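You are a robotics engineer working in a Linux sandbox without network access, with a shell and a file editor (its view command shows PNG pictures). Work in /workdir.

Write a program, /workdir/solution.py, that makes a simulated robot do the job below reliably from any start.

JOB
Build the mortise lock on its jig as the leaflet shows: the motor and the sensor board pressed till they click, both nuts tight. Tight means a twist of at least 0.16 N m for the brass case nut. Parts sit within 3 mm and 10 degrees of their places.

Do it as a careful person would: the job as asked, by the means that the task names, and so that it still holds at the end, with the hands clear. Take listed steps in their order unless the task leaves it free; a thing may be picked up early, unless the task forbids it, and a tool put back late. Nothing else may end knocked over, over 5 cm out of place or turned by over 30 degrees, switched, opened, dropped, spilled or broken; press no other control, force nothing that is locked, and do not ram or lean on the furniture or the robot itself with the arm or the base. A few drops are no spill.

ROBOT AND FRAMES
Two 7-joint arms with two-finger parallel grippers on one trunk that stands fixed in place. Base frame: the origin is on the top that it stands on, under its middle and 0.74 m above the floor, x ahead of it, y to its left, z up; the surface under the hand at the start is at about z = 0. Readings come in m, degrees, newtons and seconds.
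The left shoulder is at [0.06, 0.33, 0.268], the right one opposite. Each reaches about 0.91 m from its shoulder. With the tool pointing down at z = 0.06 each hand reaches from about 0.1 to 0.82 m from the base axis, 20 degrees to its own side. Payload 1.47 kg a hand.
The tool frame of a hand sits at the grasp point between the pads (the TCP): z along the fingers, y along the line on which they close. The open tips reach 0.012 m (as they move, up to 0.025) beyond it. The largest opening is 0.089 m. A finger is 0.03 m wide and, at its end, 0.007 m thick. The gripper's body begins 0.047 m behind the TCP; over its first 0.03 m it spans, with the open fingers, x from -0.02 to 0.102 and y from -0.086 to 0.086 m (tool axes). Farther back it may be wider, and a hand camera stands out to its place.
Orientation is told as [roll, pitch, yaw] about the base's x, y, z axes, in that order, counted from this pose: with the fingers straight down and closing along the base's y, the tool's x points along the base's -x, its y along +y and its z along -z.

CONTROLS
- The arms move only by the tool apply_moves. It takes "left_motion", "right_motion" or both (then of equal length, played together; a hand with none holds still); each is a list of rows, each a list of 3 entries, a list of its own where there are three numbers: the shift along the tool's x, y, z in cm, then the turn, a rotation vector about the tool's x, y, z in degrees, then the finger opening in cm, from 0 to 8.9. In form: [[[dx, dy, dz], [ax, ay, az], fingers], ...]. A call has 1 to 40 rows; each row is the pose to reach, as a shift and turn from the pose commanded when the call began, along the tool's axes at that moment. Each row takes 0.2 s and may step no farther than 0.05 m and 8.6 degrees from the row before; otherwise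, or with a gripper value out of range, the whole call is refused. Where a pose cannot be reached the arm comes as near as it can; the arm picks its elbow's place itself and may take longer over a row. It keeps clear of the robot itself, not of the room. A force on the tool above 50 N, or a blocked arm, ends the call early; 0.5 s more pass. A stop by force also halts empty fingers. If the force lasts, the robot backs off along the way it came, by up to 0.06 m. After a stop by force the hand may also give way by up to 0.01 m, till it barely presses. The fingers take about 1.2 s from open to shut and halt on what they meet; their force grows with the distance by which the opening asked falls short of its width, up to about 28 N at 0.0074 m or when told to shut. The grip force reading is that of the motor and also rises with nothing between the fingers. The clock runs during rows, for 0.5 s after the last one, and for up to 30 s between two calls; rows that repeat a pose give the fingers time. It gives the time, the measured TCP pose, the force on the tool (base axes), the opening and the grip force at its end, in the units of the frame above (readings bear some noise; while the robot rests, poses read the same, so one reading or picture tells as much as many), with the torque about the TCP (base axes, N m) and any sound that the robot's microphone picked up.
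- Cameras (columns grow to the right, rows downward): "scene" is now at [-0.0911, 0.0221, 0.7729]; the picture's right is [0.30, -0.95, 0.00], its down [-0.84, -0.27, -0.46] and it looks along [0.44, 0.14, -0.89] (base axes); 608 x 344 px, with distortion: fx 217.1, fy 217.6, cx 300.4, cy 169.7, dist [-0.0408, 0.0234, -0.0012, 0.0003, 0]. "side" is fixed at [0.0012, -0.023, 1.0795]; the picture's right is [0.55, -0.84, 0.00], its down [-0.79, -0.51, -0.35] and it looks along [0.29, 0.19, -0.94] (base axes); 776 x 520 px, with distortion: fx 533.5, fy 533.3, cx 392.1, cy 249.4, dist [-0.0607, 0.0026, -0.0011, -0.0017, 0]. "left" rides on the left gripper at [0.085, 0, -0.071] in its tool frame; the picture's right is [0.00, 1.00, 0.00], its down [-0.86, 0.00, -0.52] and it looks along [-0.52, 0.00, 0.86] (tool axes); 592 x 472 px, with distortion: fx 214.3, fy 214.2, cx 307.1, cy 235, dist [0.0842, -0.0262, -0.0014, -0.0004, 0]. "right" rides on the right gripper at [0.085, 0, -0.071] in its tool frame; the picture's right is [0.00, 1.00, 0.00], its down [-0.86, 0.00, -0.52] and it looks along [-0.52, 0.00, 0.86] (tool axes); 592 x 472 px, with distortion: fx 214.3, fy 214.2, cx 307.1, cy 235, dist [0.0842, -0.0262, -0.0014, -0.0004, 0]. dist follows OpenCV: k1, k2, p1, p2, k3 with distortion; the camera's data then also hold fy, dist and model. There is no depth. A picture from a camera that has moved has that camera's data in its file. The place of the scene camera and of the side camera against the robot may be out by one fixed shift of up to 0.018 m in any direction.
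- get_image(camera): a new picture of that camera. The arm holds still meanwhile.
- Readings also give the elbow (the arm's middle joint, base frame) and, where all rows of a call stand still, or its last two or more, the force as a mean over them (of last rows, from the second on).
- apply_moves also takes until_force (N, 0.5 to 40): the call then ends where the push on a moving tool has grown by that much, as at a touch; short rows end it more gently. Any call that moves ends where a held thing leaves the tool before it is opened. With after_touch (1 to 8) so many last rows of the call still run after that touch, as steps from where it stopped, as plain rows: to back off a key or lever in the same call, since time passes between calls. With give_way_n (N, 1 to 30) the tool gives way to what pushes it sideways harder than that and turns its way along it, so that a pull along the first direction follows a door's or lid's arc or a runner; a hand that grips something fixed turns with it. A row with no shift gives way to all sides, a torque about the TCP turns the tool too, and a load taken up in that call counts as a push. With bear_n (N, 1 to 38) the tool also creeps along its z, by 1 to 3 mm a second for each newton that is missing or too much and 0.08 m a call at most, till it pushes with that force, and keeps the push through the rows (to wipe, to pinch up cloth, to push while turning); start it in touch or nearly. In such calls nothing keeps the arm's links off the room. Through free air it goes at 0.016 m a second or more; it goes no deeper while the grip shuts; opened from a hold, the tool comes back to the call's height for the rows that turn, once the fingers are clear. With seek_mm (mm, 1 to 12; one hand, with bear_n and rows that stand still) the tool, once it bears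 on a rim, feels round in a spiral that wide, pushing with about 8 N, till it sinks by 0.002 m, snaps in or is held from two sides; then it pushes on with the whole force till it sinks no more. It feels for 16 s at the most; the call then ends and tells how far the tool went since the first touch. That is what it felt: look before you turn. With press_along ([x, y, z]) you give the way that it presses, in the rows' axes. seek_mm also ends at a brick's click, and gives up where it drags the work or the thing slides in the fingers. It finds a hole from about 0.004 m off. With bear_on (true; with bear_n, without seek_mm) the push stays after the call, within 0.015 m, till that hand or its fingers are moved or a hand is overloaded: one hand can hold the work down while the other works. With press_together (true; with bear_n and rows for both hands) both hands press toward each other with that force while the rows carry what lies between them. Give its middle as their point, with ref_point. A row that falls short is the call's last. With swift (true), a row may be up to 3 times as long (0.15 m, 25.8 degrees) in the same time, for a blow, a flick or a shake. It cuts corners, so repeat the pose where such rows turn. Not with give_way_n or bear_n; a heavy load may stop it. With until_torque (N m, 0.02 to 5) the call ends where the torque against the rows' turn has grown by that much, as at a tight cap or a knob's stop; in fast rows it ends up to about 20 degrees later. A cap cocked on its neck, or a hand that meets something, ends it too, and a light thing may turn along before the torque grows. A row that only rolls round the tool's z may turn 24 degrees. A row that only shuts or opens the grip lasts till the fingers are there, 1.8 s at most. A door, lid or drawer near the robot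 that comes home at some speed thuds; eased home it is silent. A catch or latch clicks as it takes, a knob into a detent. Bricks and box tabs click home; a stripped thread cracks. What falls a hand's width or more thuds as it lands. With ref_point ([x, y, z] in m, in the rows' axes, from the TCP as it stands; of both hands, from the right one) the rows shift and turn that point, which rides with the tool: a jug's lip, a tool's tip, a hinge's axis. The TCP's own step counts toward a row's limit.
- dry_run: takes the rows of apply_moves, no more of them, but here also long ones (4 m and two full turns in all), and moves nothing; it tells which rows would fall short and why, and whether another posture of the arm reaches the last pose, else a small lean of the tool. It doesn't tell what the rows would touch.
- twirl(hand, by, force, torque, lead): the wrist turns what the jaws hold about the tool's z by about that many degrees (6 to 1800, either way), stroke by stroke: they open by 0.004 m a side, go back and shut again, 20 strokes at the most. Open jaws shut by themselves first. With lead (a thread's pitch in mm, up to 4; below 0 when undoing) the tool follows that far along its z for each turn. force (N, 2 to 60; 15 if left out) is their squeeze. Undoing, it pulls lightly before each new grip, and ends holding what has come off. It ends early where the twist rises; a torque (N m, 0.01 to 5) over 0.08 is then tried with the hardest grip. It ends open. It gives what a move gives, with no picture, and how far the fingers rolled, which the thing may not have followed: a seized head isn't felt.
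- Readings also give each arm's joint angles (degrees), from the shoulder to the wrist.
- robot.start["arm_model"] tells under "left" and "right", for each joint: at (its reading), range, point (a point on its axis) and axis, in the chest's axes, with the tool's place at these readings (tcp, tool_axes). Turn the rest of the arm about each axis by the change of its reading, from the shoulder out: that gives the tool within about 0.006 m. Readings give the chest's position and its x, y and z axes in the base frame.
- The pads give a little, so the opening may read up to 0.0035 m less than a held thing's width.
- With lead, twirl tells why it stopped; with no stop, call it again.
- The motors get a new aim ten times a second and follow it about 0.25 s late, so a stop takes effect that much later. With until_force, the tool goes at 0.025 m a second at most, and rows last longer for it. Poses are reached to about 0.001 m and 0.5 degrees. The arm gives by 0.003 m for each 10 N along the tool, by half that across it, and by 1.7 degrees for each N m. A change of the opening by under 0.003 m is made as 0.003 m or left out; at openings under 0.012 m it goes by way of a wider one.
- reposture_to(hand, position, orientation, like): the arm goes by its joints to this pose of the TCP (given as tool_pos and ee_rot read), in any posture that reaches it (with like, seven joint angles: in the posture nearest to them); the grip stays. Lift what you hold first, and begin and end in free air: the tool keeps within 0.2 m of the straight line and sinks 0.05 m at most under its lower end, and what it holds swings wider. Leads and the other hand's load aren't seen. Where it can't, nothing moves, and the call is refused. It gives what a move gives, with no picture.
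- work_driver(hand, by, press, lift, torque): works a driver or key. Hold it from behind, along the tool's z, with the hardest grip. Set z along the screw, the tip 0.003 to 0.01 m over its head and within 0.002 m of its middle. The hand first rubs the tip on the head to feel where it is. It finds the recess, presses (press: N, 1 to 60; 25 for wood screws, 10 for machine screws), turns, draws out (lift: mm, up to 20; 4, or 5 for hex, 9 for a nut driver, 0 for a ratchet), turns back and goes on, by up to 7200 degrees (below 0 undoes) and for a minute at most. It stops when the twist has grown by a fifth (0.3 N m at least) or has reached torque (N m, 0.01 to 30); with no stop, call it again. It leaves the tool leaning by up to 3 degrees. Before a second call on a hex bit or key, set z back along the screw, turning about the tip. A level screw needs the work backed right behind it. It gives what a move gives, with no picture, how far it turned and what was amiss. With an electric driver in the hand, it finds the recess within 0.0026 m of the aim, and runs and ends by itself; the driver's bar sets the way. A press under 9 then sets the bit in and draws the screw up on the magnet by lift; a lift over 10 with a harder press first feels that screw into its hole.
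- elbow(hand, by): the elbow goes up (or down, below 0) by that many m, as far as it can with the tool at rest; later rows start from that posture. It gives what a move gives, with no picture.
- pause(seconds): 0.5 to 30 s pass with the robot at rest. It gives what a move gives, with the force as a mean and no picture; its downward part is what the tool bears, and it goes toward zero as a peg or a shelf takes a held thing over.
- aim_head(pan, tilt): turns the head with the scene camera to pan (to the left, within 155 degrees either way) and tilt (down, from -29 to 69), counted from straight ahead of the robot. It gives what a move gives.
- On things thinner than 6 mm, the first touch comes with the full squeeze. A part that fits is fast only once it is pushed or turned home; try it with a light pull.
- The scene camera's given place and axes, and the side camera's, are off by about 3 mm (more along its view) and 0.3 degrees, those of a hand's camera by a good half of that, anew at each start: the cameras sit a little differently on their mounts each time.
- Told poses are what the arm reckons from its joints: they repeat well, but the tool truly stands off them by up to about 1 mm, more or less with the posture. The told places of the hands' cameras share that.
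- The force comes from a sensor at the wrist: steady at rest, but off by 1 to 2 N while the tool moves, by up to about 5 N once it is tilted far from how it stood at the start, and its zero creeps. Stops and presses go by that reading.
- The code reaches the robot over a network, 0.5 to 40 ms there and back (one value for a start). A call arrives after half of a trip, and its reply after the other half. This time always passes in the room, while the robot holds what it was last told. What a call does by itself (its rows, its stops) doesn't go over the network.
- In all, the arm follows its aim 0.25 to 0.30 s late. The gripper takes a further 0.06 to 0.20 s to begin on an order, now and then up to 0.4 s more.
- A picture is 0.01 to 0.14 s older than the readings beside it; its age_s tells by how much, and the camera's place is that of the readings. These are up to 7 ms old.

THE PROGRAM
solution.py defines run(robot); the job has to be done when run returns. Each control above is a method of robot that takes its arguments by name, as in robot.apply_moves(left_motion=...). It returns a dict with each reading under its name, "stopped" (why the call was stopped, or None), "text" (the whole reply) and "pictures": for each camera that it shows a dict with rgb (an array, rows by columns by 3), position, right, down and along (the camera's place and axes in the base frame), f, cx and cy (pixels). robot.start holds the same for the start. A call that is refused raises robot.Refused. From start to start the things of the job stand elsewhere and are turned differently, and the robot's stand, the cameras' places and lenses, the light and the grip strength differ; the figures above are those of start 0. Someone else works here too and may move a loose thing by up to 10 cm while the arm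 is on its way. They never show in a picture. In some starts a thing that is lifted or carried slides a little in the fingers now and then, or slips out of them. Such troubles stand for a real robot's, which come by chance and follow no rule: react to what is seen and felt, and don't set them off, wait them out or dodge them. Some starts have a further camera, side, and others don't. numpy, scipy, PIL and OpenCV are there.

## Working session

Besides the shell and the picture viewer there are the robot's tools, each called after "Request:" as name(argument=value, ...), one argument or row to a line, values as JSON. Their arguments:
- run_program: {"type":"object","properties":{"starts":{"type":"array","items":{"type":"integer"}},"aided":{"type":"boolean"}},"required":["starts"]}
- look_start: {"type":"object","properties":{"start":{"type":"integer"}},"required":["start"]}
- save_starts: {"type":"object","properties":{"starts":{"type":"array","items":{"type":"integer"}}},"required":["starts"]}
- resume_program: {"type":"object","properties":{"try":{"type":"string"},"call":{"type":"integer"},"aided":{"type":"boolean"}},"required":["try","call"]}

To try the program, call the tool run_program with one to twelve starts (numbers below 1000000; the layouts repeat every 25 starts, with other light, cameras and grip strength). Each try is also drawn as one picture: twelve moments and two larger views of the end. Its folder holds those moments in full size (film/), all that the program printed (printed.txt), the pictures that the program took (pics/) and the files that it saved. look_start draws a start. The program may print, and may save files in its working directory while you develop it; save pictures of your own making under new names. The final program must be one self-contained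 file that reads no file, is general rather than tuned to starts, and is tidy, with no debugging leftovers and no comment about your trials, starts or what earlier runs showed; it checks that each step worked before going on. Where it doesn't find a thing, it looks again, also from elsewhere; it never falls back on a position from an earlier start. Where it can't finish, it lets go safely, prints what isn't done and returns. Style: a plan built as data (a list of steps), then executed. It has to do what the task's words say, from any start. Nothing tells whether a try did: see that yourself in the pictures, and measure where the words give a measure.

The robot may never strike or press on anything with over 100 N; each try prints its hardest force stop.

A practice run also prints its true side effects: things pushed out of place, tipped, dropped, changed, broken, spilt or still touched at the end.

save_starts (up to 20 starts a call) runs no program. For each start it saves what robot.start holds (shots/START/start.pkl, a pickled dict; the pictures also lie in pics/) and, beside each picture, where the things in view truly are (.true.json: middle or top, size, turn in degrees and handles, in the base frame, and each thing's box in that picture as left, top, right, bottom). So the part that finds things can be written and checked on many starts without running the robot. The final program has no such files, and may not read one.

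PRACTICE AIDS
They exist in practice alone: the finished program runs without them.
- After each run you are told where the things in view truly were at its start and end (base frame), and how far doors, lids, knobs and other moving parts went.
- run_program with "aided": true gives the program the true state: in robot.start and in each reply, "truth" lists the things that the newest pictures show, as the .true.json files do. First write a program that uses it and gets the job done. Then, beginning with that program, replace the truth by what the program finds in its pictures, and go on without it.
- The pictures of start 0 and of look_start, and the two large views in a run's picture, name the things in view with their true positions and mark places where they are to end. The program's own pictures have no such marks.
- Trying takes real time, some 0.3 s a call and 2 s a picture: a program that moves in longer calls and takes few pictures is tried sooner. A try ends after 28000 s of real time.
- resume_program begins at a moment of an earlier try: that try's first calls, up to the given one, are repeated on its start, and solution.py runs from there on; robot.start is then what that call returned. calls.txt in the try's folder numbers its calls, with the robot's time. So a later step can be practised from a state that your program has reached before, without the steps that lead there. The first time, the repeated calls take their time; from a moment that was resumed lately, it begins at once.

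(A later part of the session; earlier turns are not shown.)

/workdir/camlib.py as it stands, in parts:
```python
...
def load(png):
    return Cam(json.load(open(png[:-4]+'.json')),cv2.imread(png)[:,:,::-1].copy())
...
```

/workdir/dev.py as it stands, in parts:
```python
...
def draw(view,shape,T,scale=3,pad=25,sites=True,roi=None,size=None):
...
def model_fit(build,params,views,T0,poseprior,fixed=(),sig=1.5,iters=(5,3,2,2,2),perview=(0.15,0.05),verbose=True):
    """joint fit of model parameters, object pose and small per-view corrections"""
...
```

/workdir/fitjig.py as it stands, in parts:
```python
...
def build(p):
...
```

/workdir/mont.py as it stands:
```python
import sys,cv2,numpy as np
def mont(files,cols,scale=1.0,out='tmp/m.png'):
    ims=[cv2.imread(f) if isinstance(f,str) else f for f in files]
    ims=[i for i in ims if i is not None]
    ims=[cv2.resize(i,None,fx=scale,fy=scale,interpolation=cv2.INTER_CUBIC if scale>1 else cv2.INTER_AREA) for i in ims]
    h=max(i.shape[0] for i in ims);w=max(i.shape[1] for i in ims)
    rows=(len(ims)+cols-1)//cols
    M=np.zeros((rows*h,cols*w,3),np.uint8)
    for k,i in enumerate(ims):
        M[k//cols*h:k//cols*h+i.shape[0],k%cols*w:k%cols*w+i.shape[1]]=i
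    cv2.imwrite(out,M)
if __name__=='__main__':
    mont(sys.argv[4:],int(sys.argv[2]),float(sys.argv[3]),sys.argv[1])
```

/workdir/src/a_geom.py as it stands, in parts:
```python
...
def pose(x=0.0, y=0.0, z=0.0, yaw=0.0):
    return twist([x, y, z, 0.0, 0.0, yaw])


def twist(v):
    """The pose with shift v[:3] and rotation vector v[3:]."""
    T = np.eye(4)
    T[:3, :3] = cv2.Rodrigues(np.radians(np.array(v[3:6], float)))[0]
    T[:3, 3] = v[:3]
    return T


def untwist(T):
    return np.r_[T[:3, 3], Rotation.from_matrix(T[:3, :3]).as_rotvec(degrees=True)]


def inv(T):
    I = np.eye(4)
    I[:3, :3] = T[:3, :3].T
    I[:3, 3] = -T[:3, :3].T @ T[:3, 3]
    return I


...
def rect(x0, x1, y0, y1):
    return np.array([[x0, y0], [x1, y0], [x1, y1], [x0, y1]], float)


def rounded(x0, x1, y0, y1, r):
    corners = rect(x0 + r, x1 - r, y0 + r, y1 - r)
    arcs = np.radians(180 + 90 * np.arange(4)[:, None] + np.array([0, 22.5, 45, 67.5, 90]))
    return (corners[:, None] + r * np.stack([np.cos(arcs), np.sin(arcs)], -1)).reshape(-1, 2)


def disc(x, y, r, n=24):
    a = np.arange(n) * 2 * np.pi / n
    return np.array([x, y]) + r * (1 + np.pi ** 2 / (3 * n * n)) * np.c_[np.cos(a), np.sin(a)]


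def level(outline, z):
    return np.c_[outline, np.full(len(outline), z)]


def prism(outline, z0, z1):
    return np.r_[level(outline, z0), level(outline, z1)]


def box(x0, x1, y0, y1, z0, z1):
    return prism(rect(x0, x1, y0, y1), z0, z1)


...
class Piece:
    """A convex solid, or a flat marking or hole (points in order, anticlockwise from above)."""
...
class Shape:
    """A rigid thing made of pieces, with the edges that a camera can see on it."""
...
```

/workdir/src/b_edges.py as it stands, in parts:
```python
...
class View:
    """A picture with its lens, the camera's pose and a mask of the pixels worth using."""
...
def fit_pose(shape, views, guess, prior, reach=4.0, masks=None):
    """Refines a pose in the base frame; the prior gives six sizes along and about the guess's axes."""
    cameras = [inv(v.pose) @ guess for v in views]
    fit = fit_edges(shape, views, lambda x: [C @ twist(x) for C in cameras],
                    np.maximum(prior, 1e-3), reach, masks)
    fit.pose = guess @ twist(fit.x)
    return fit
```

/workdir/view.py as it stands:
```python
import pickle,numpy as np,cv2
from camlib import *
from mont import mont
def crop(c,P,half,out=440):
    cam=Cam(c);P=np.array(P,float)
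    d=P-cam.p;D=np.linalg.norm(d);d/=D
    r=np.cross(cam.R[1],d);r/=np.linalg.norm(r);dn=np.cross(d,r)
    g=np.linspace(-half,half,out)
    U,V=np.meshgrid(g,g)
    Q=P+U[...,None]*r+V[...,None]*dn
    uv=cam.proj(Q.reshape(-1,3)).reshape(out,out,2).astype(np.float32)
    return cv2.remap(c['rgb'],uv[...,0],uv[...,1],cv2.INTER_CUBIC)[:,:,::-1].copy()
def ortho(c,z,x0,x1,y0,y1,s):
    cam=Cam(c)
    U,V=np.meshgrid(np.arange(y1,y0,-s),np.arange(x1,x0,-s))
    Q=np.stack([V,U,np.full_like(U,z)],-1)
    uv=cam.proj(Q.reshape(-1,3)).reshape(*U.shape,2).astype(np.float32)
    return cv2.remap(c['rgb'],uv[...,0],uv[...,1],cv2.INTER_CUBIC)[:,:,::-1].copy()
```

View /workdir/tmp/m.png

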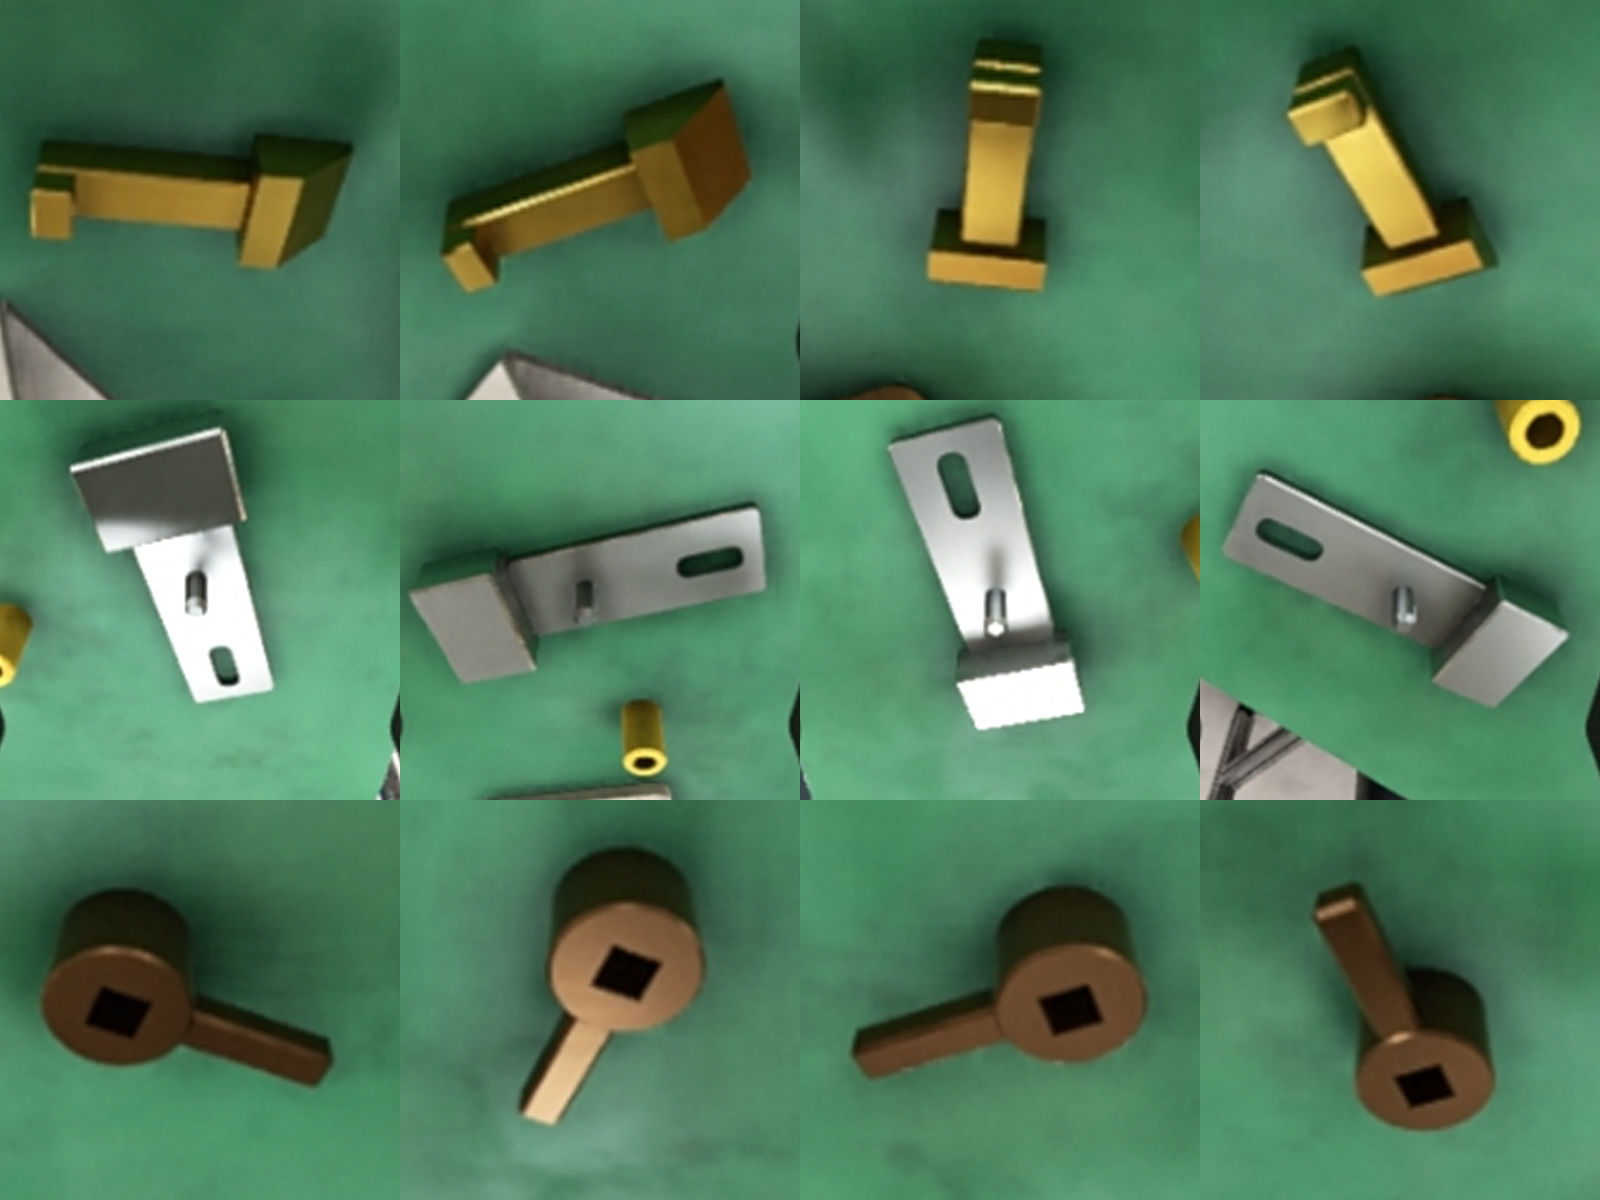

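View /workdir/tmp/m2.png

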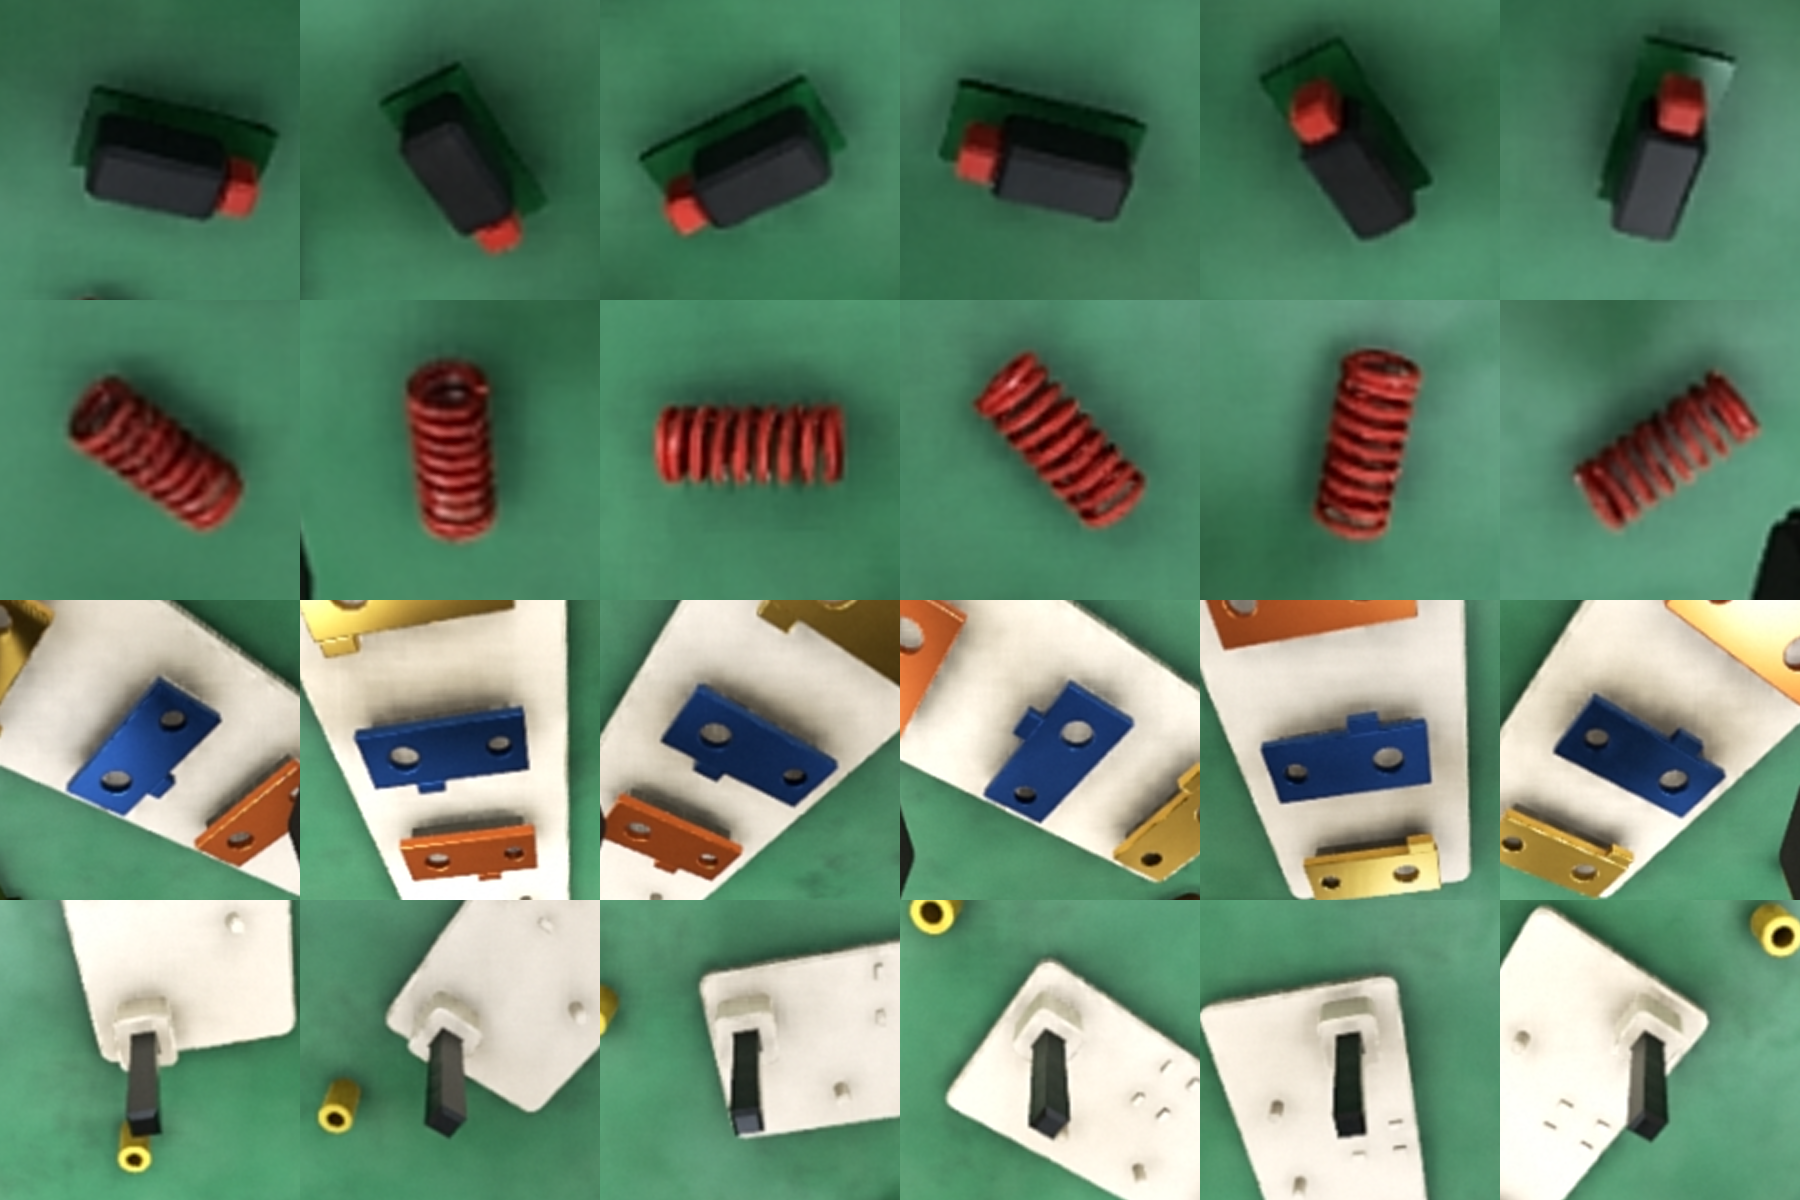

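```bash
cd /workdir && cat > cal0.py <<'E'
from fitjig import *
from scipy.optimize import least_squares
P,T,poses=pickle.load(open('tmp/jig2.pkl','rb'))
P={k:v/1.0038 for k,v in P.items()}
shape=Shape(build(P));out={}
for side in ('right','left'):
    cs=[c for c in L if c['tag']=='jig' and c['side']==side]
    M=[];B=[]
    for c in cs:
        v=View(c);v.free=mask;f=fit_pose(shape,[v],T,[2,2,2,1,1,1],7);f=fit_pose(shape,[v],f.pose,[2,2,2,1,1,1],3)
        M.append(inv(v.pose)@f.pose);B.append(v.told)
    def res(x): return np.concatenate([np.concatenate([untwist(inv(T@twist(x[6:]))@b@twist(x[:6])@m)*[1,1,1,2,2,2] for b,m in zip(B,M)]),x[:3]*0.05])
    r=least_squares(res,np.zeros(12));R=r.fun[:-3].reshape(-1,6)/[1,1,1,2,2,2]
    print(side,r.x[:6],untwist(T@twist(r.x[6:])),R.std(0))
    out[side]=twist(r.x[:6])
pickle.dump(out,open('tmp/he0.pkl','wb'))
print({k:round(v,2) for k,v in P.items()})
E
python cal0.py
cat > crops.py <<'E'
import sys
from view import *
L3=pickle.load(open('runs/003_start0/log.pkl','rb'));L4=pickle.load(open('runs/004_start0/log.pkl','rb'))
ims=[crop(L3[i],[0.228,-0.042,0.008],0.024,300) for i in (36,39,44)]
ims+=[crop(L3[i],[0.427,-0.151,0.008],0.02,300) for i in (45,48,51)]
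ims+=[crop(L3[i],[0.36,-0.202,0.009],0.02,300) for i in (52,55,61)]
ims+=[crop(L3[i],[0.249,0.409,0.01],0.018,300) for i in (77,80,84)]
ims+=[crop(L4[21],[0.147,-0.217,0.008],0.04,300)]
ims+=[crop(L3[i],[0.427,0.021,0.025],0.035,300) for i in (30,31,32,33,34)]
mont(ims,6,1,'tmp/m.png')
print([ (i,L3[i]['p']) for i in (30,31,32,33,34,35,44,51,52,61,84)])
mont([L3[i]['rgb'][:,:,::-1].copy() for i in (30,32,34)],3,1,'tmp/m2.png')
E
python crops.py
```

```text
right [-1.56  1.29  0.49 -0.16  0.11  0.11] [303.62 170.07  18.23   0.05   0.05 -89.99] [0.15 0.38 0.17 0.33 0.13 0.03]
left [ 0.09 -0.14  0.5   0.14  0.39 -0.36] [304.25 169.86  14.17  -0.08   0.15 -89.88] [0.1  0.13 0.16 0.09 0.05 0.02]
{'bz': np.float64(-3.55), 'bt': np.float64(11.95), 'bx': np.float64(134.49), 'by0': np.float64(-68.59), 'by1': np.float64(70.66), 'py': np.float64(48.69), 'px': 99.62, 'lx': np.float64(40.23), 'ly0': np.float64(-66.34), 'ly1': np.float64(-54.17), 'fh': np.float64(22.98), 'ft': np.float64(2.68), 'fx': np.float64(119.33), 'rh': np.float64(4.89), 'rw': np.float64(2.92), 'rt': np.float64(0.95), 'eh': np.float64(8.43), 'la': np.float64(-84.19), 'lb': np.float64(-56.15), 'lv': np.float64(29.94), 'sa': np.float64(-78.13), 'sb': np.float64(-62.12), 's1': np.float64(4.78), 's0': np.float64(-41.71), 'da': np.float64(-15.13), 'db': np.float64(22.93), 'dv': np.float64(27.96), 'ba': np.float64(29.01), 'bb': np.float64(62.81), 'bv': np.float64(33.02), 'bc0': np.float64(34.04), 'bc1': np.float64(57.68), 'bcv': np.float64(30.96), 'ma': np.float64(67.05), 'mb': np.float64(90.82), 'm0': np.float64(-34.94), 'm1': np.float64(-9.14), 'mc0': np.float64(70.0), 'mc1': np.float64(87.69), 'mcv': np.float64(-41.0), 'rx': np.float64(-36.16), 'ry': np.float64(-1.08), 'rr': np.float64(15.47), 'rgh': np.float64(4.69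), 'p1x': np.float64(-54.17), 'p1y': np.float64(6.67), 'p1r': np.float64(2.45), 'p1h': np.float64(14.36), 'pAx': np.float64(-36.12), 'pAy': np.float64(34.83), 'pAr': np.float64(2.9), 'pAh': np.float64(31.06), 'pBx': np.float64(28.92), 'pBy': np.float64(-38.09), 'pBr': np.float64(2.91), 'pBh': np.float64(31.03), 'ptx': np.float64(3.93), 'pty': np.float64(-21.09), 'ptr': np.float64(2.97), 'pth': np.float64(19.21), 'psx': np.float64(61.85), 'psy': np.float64(13.9), 'psr': np.float64(2.44), 'psh': np.float64(18.31), 'plx': np.float64(45.92), 'ply': np.float64(-11.1), 'plr': np.float64(2.47), 'plh': np.float64(18.18), 'cx0': np.float64(103.82), 'cx1': np.float64(119.88), 'cy0': np.float64(36.83), 'cy1': np.float64(48.6), 'cy2': np.float64(52.99), 'cy3': np.float64(61.75), 'ch': np.float64(14.35), 'w1a': np.float64(-82.58), 'w1b': np.float64(-57.66), 'w2a': np.float64(-13.55), 'w2b': np.float64(21.36), 'wh': np.float64(15.44)}
[(30, array([0.4271, 0.0215, 0.0747])), (31, array([0.4269, 0.0208, 0.0751])), (32, array([0.427 , 0.0209, 0.0747])), (33, array([0.4273, 0.0213, 0.075 ])), (34, array([0.4274, 0.0213, 0.0749])), (35, array([0.4269, 0.0208, 0.0749])), (44, array([ 0.3127, -0.0415,  0.0396])), (51, array([ 0.4271, -0.1508,  0.0499])), (52, array([ 0.3739, -0.1876,  0.0399])), (61, array([ 0.4452, -0.2022,  0.0402])), (84, array([0.249 , 0.4088, 0.045 ]))]
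```

View /workdir/tmp/m.png

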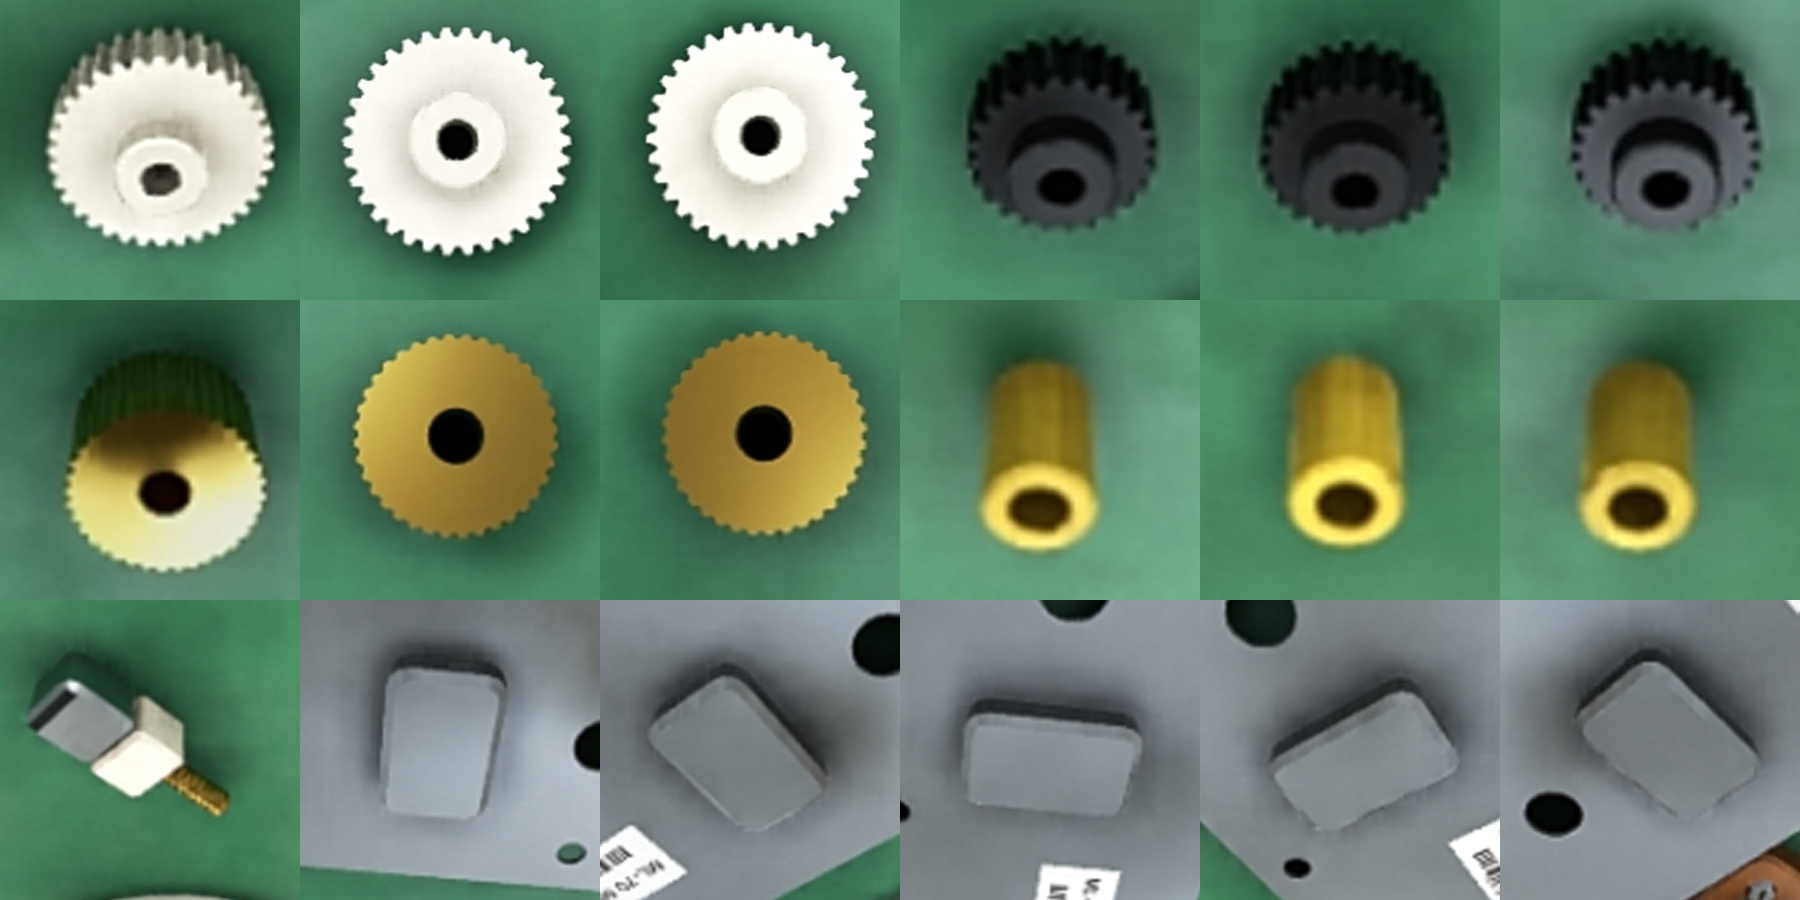

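View /workdir/tmp/m2.png

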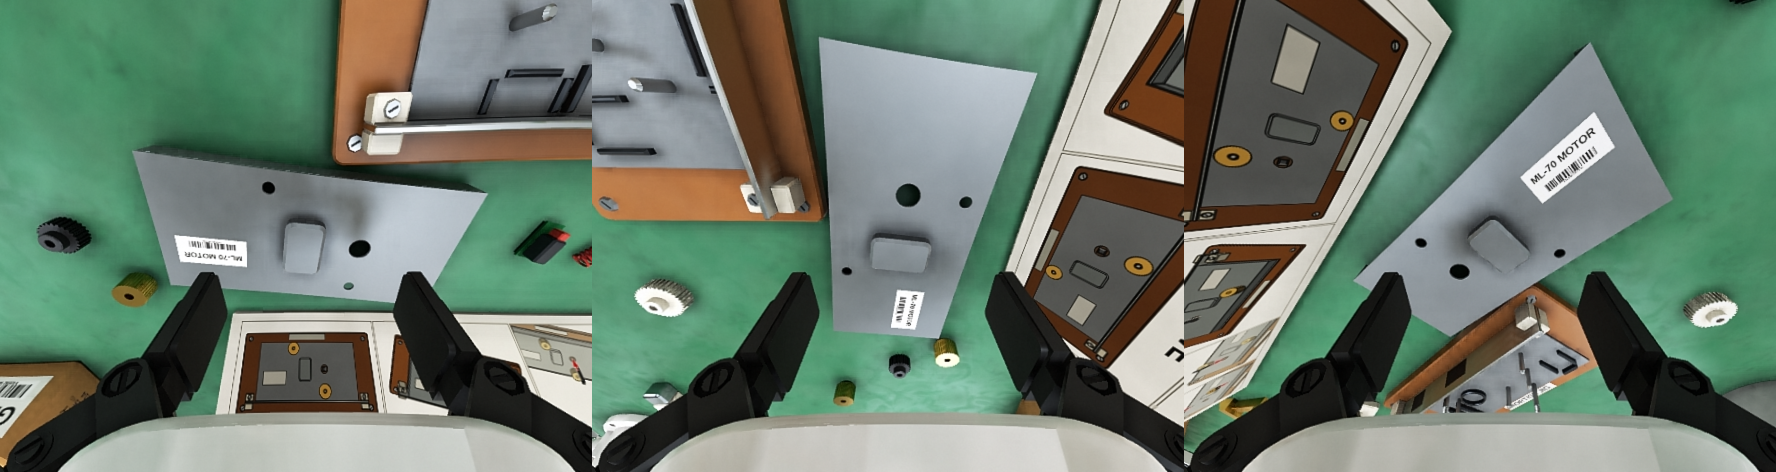

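```bash
cd /workdir && sed -i 's/r=least_squares(res,np.zeros(12));/r=least_squares(res,np.zeros(12),loss="cauchy",f_scale=0.3);/' cal0.py && sed -i '$d' cal0.py && python cal0.py && cat > fitparts.py <<'E'
from dev import *
import sys
L3=pickle.load(open('runs/003_start0/log.pkl','rb'));L4=pickle.load(open('runs/004_start0/log.pkl','rb'))
mask=np.load('tmp/mask.npy');HE=pickle.load(open('tmp/he0.pkl','rb'))
DZ=dict(right=-2.0,left=2.0)
def mk(c):
    v=View(c);v.free=mask;v.pose=pose(z=DZ[c['side']])@v.told@HE[c['side']];return v
class O:
    def __init__(s,p): s.__dict__.update(p)
def hole(x,y,r,z,shade=-1): return Piece(level(disc(x,y,r,16),z),flat=True,shade=shade)
def slot(x,y0,y1,r,z): return Piece(level(np.r_[disc(x,y1,r,16)[:9],disc(x,y0,r,16)[np.r_[8:16,0]]],z),flat=True)
def cyl(x,y,r,z0,z1,n=24,edges='all'): return Piece(prism(disc(x,y,r,n),z0,z1),edges=edges)
def latch(p):
    o=O(p)
    return [Piece(np.r_[level(rect(-o.hw,o.hw,o.h0,o.h1),0),level(rect(-o.hw,o.hw,o.h0,o.h1),o.nz),level(rect(-o.hw,o.hw,o.h0,o.h2),o.hh)]),Piece(box(-o.sw,o.sw,o.t0,o.h0,0,o.sh)),Piece(box(-o.lw,o.lw,o.l0,o.l1,o.sh,o.lh))]
def dead(p):
    o=O(p)
    return [Piece(box(-o.hw,o.hw,o.h0,o.h1,0,o.hh)),Piece(box(-o.tw,o.tw,o.t0,o.h0,0,o.th)),cyl(0,o.sy,o.sr,o.th,o.sh,12,'outline'),slot(0,o.s0,o.s1,o.slr,o.th)]
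def follower(p):
    o=O(p)
    return [cyl(0,0,o.r,0,o.h),Piece(box(o.a0,-o.r+0.5,-o.aw,o.aw,o.az0,o.az1)),Piece(level(rect(-o.s,o.s,-o.s,o.s),o.h),flat=True,shade=-1)]
def board(p):
    o=O(p)
    return [Piece(box(-o.px,o.px,-o.py,o.py,0,o.ph),edges='top'),Piece(box(o.b0,o.b1,-o.bw,o.bw,o.ph,o.bh)),Piece(box(o.r0,o.b0,-o.rw,o.rw,o.rz0,o.rz1))]
def spring(p):
    o=O(p);d=disc(0,o.z,o.r,16)
    return [Piece(np.array([[x,y,z] for y in (-o.l,o.l) for x,z in d]),edges='outline')]
def tumbler(p):
    o=O(p)
    return [Piece(box(-o.w,o.w,-o.l,o.l,0,o.h)),Piece(box(-o.tx,-o.w,o.t0,o.t1,0,o.h)),hole(0,o.y0,o.r0,o.h,0),hole(0,o.y1,o.r1,o.h,0)]
def gear(p):
    o=O(p)
    return [cyl(0,0,o.r,0,o.h,32),cyl(0,0,o.hr,o.h,o.hh),hole(0,0,o.b,o.hh)]
def tube(p):
    o=O(p)
    return [cyl(0,0,o.r,0,o.h),hole(0,0,o.b,o.h)]
def bar(p):
    o=O(p)
    return [Piece(box(-o.w,o.w,-o.w,o.w,o.sh,o.h)),Piece(prism(rounded(-o.sw,o.sw,-o.sw,o.sw,2),o.s0,o.sh))]
def cover(p):
    o=O(p)
    return [Piece(box(-o.x,o.x,-o.y,o.y,0,o.h)),Piece(np.r_[prism(rounded(o.b0,o.b1,o.c0,o.c1,5),o.h,o.bh-1.5),level(rounded(o.b0+1.5,o.b1-1.5,o.c0+1.5,o.c1-1.5,3.5),o.bh)]),
      hole(o.ax,o.ay,o.ar,o.h,0),hole(o.bx,o.by,o.ar,o.h,0),hole(o.fx,o.fy,o.fr,o.h,0),Piece(level(rect(o.l0,o.l1,o.m0,o.m1),o.h),flat=True,shade=1)]
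def off(x,y,yaw,dx,dy,z=0): return pose(x,y,z,yaw)@pose(dx,dy)
tb=dict(w=11,l=24,h=4,tx=15,y0=-16,r0=3.5,y1=12,r1=4.5)
J=dict(
 latch=(latch,dict(hw=12,h0=14,h1=31,h2=21,nz=2,hh=15,sw=5.5,t0=-31,sh=9,lw=5,l0=-31,l1=-25,lh=17),L3[105:109],pose(507,427,0,-37),('t0','lh')),
 dead=(dead,dict(hw=17,h0=23,h1=44,hh=18,tw=13,t0=-44,th=3,sy=3,sr=2.5,sh=16,s0=-33,s1=-23,slr=3.5),L4[29:36],pose(369,696,0,105),('t0','hh')),
 follower=(follower,dict(r=12.5,h=19,a0=-39.5,aw=3.5,az0=12,az1=18,s=4.5),L3[70:77],off(248,515,-23,13.5,0),('h',)),
 board=(board,dict(px=15,py=7.5,ph=1.6,b0=-8,b1=12,bw=4.5,bh=12,r0=-13,rw=3,rz0=5,rz1=11),L3[24:30],None,()),
 spring=(spring,dict(z=5.5,r=5.5,l=13),L3[24:30],pose(443,237,0,-137),('z',)),
 brass=(tumbler,dict(tb,t0=16,t1=24),L3[85:91],off(402,358,-80,2,0,16),('h',)),
 blue=(tumbler,dict(tb,t0=1,t1=8),L3[85:91],off(393,410,-80,2,0,16),('h',)),
 copper=(tumbler,dict(tb,t0=-12,t1=-5),L3[85:91],off(384,461,-80,2,0,16),('h',)),
 white=(gear,dict(r=16.5,h=12,hr=6.5,hh=16,b=3),L3[36:45],pose(228,-42),('hh',)),
 black=(gear,dict(r=11.5,h=12,hr=6.5,hh=16,b=3),L3[45:52],pose(427,-151),('hh',)),
 nut=(tube,dict(r=12,h=18,b=3.2),L3[52:62],pose(360,-202),('h',)),
 sleeve=(tube,dict(r=6.5,h=20,b=3.5),L3[77:85],pose(249,409),('h',)),
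 bar=(bar,dict(w=4,h=72,sh=24,sw=9,s0=8),L3[98:105],pose(379,586,0,-80),('h',)),
 cover=(cover,dict(x=100,y=48.5,h=22.5,b0=-8.5,b1=16.5,c0=-19,c1=19,bh=28.5,ax=-36,ay=35,ar=3.7,bx=29,by=-38,fx=-36,fy=-1,fr=7,l0=42,l1=88,m0=2,m1=24),L3[30:36],pose(427,21,0,-97),('bh',)),
)
if __name__=='__main__':
  ims=[]
  for n in sys.argv[1:]:
    b,P,cs,T,fixed=J[n];V=[mk(c) for c in cs];sh=Shape(b(P))
    if T is None:
        fs=[fit_pose(sh,V,pose(437+dx,190,0,y),[3,3,1,0,0,10],7) for y in range(0,360,20) for dx in (-3,3)]
        T=max(fs,key=lambda f:f.match).pose
    T=fit_pose(sh,V,T,[2,2,1.5,0,0,2],5).pose
    print(n,end=' ');P,T,D=model_fit(b,P,V,T,[2,2,2,0.1,0.1,2],fixed=fixed,sig=2,iters=(5,4,3,2,2,2),perview=(0.2,0.08))
    for v,d in zip(V,D): v.pose=v.pose@inv(twist(d))
    ims+=[draw(V[i],Shape(b(P)),T,size=400,pad=6) for i in (0,len(V)//3,len(V)*2//3,-1)]
  mont(ims,4,1,'tmp/m.png')
E
python fitparts.py latch dead follower board
```

```text
right [-1.55  1.76  0.33 -0.06  0.11  0.1 ] [303.73 170.07  18.54  -0.03   0.12 -89.99] [0.13 0.41 0.15 0.36 0.09 0.03]
left [-0.21 -0.08  0.36  0.14  0.6  -0.7 ] [304.23 169.82  14.31  -0.07   0.14 -89.48] [0.09 0.14 0.16 0.09 0.05 0.02]
latch match 0.628 pose [507.25 427.29   1.7    0.04  -0.07 -36.87]
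hw=12.23, h0=15.12(±0.2), h1=31.40(±0.2), h2=19.13(±0.2), nz=2.03(±0.3), hh=13.79(±0.2), sw=5.89, sh=9.14(±0.1), lw=5.92, l0=-30.14(±0.1), l1=-23.77(±0.1)
dead match 0.653 pose [369.16 696.52  -3.33   0.03  -0.09 105.61]
hw=16.74, h0=21.90, h1=43.82(±0.1), tw=12.93, th=8.25, sy=2.77, sr=2.87, sh=20.68(±0.2), s0=-35.75(±0.2), s1=-25.13(±0.2), slr=3.43
follower match 0.682 pose [260.64 510.12   1.2    0.06   0.09 -23.04]
r=12.16, a0=-39.02, aw=3.92, az0=12.15(±0.2), az1=17.03, s=4.22
board match 0.595 pose [434.36 190.67   3.29   0.02  -0.02 -15.48]
px=15.39, py=7.42, ph=0.99(±0.9), b0=-7.34, b1=12.92(±0.1), bw=4.88, bh=11.98(±0.9), r0=-12.26(±0.1), rw=2.83, rz0=4.63(±0.9), rz1=11.81(±0.9)
```

View /workdir/tmp/m.png

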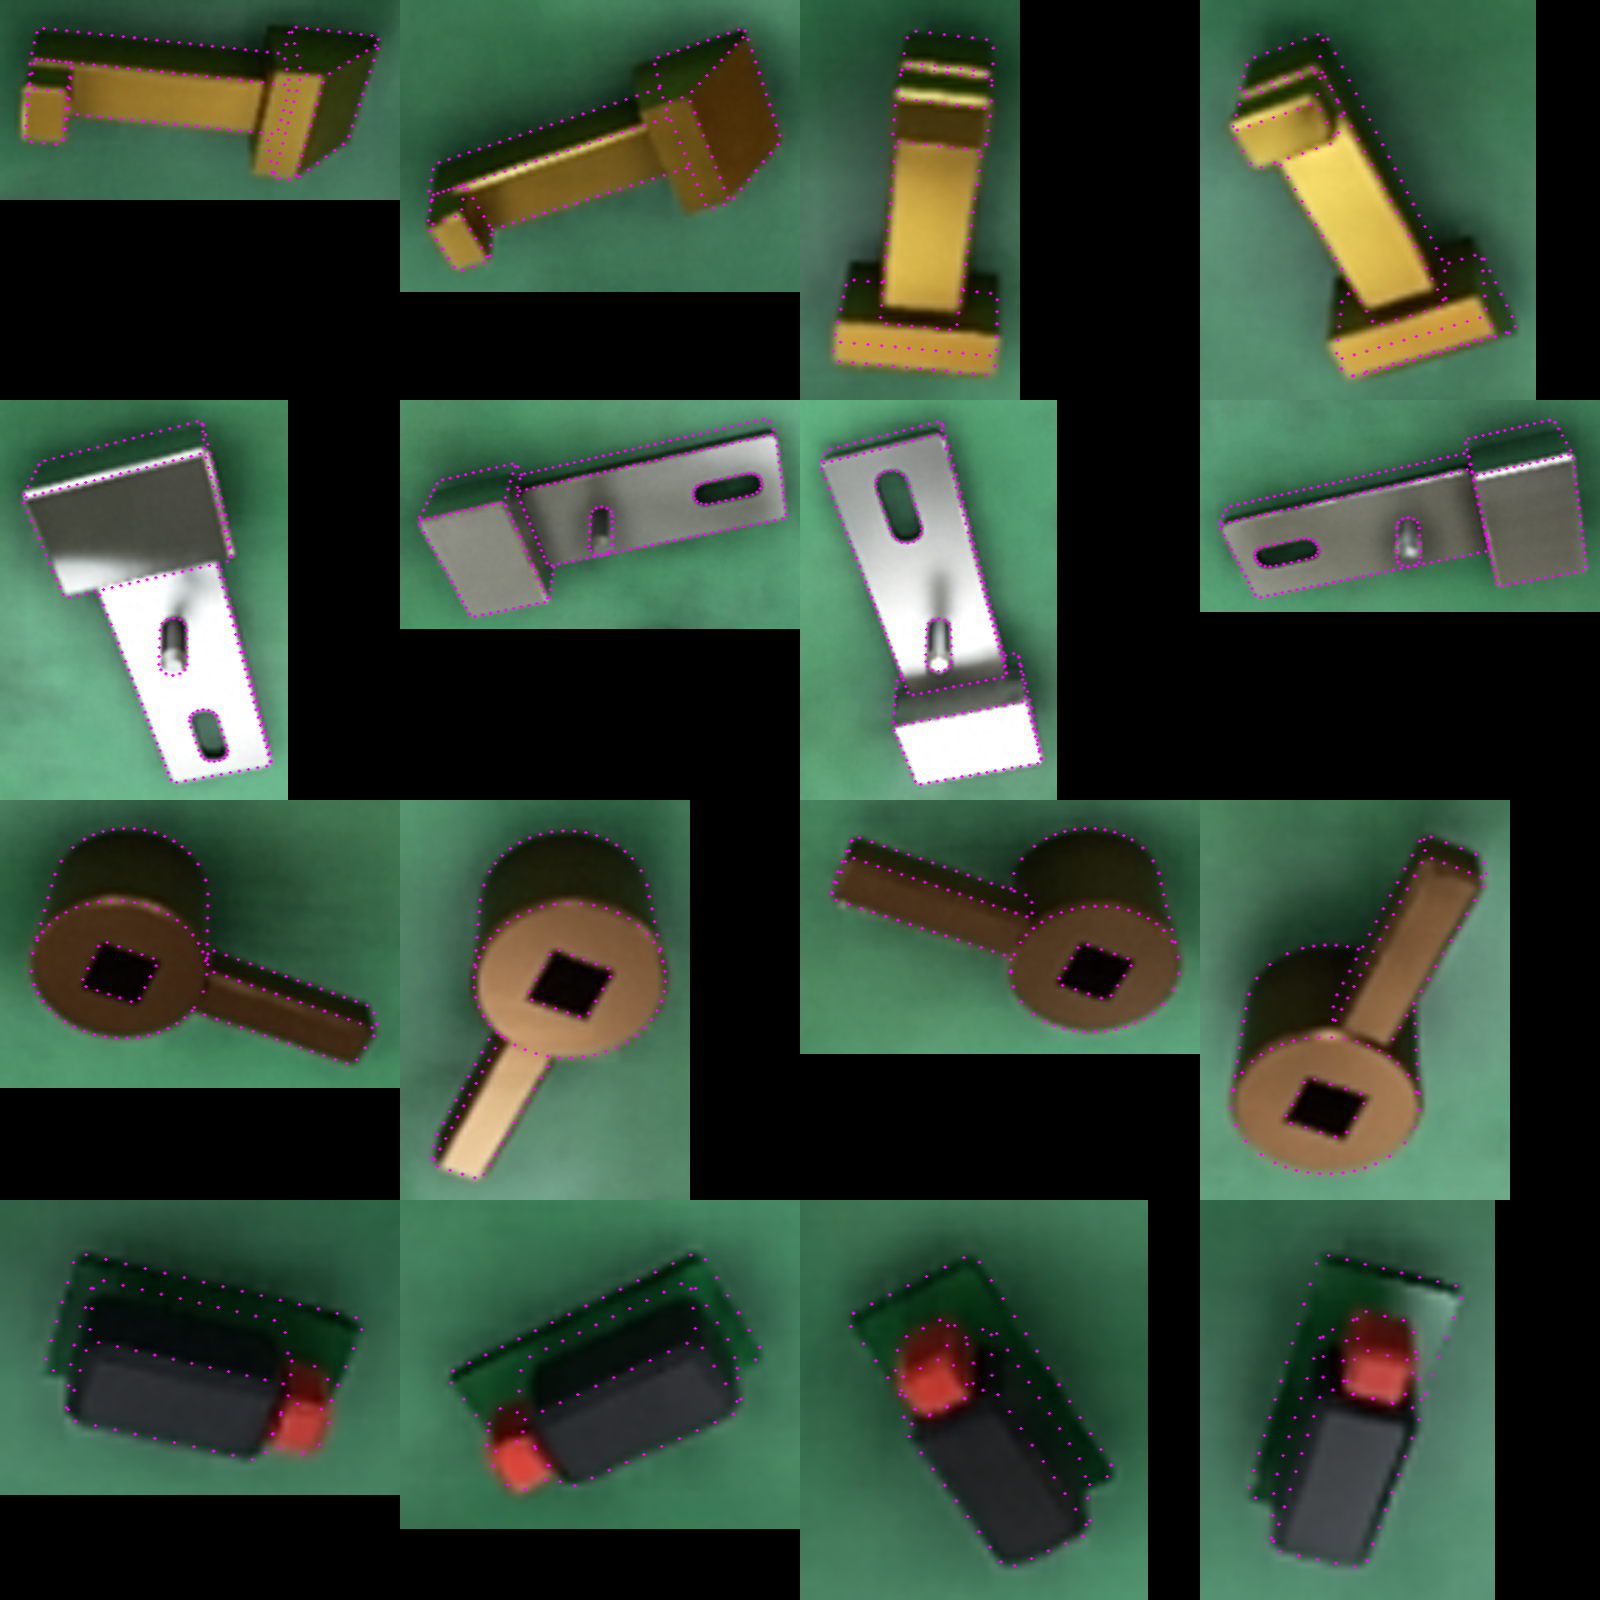

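```bash
cd /workdir && python fitparts.py white black nut sleeve spring brass blue copper bar cover | cut -c1-330; python - <<'E'
import cv2
m=cv2.imread('/workdir/tmp/m.png')
import numpy as np
a=np.concatenate([m[:2000,400:1200],m[2000:,400:1200]],1)
cv2.imwrite('/workdir/tmp/m.png',cv2.resize(a,None,fx=0.8,fy=0.8,interpolation=cv2.INTER_AREA))
E
```

```text
white match 0.726 pose [227.63 -41.69   1.25   0.    -0.05   0.21]
r=17.21, h=10.29, hr=6.81, b=2.90
black match 0.685 pose [ 426.38 -150.68    1.68    0.01   -0.      0.37]
r=12.01, h=10.04, hr=6.94, b=2.94
nut match 0.713 pose [ 359.87 -201.44    1.63    0.     -0.01    0.76]
r=11.80, b=3.30
sleeve match 0.834 pose [249.46 408.84   1.53   0.    -0.02   2.9 ]
r=6.43, b=3.48
spring match 0.815 pose [ 443.03  237.21    1.61   -0.01    0.01 -137.38]
r=5.31, l=12.57
brass match 0.721 pose [403.03 356.3   17.36   0.11   0.02 -79.07]
w=10.75, l=23.59, tx=15.28, y0=-15.80, r0=3.70, y1=12.04, r1=4.80, t0=14.44, t1=22.92(±0.1)
blue match 0.69 pose [393.43 407.66  17.17  -0.03  -0.12 -79.08]
w=10.70, l=23.70, tx=15.11, y0=-15.93, r0=3.57, y1=12.06, r1=4.58, t0=2.39(±0.1), t1=10.90(±0.1)
copper match 0.785 pose [383.89 458.5   17.43  -0.03  -0.1  -79.32]
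w=10.69, l=23.75, tx=15.29, y0=-15.95, r0=3.77, y1=11.96, r1=4.70, t0=-9.87, t1=-1.42
bar match 0.663 pose [379.76 585.81  -0.21   0.05  -0.01 -80.6 ]
w=3.97, sh=25.76(±0.2), sw=9.71, s0=9.01(±0.3)
cover match 0.791 pose [426.93  21.26   1.09   0.05  -0.05 -97.12]
x=100.09, y=48.66, h=18.88, b0=-8.63, b1=16.85, c0=-20.39, c1=19.15, ax=-36.07, ay=35.40, ar=3.79, bx=29.04, by=-37.65, fx=-36.07, fy=-0.64, fr=7.46, l0=42.97, l1=89.25, m0=2.29, m1=24.54
```

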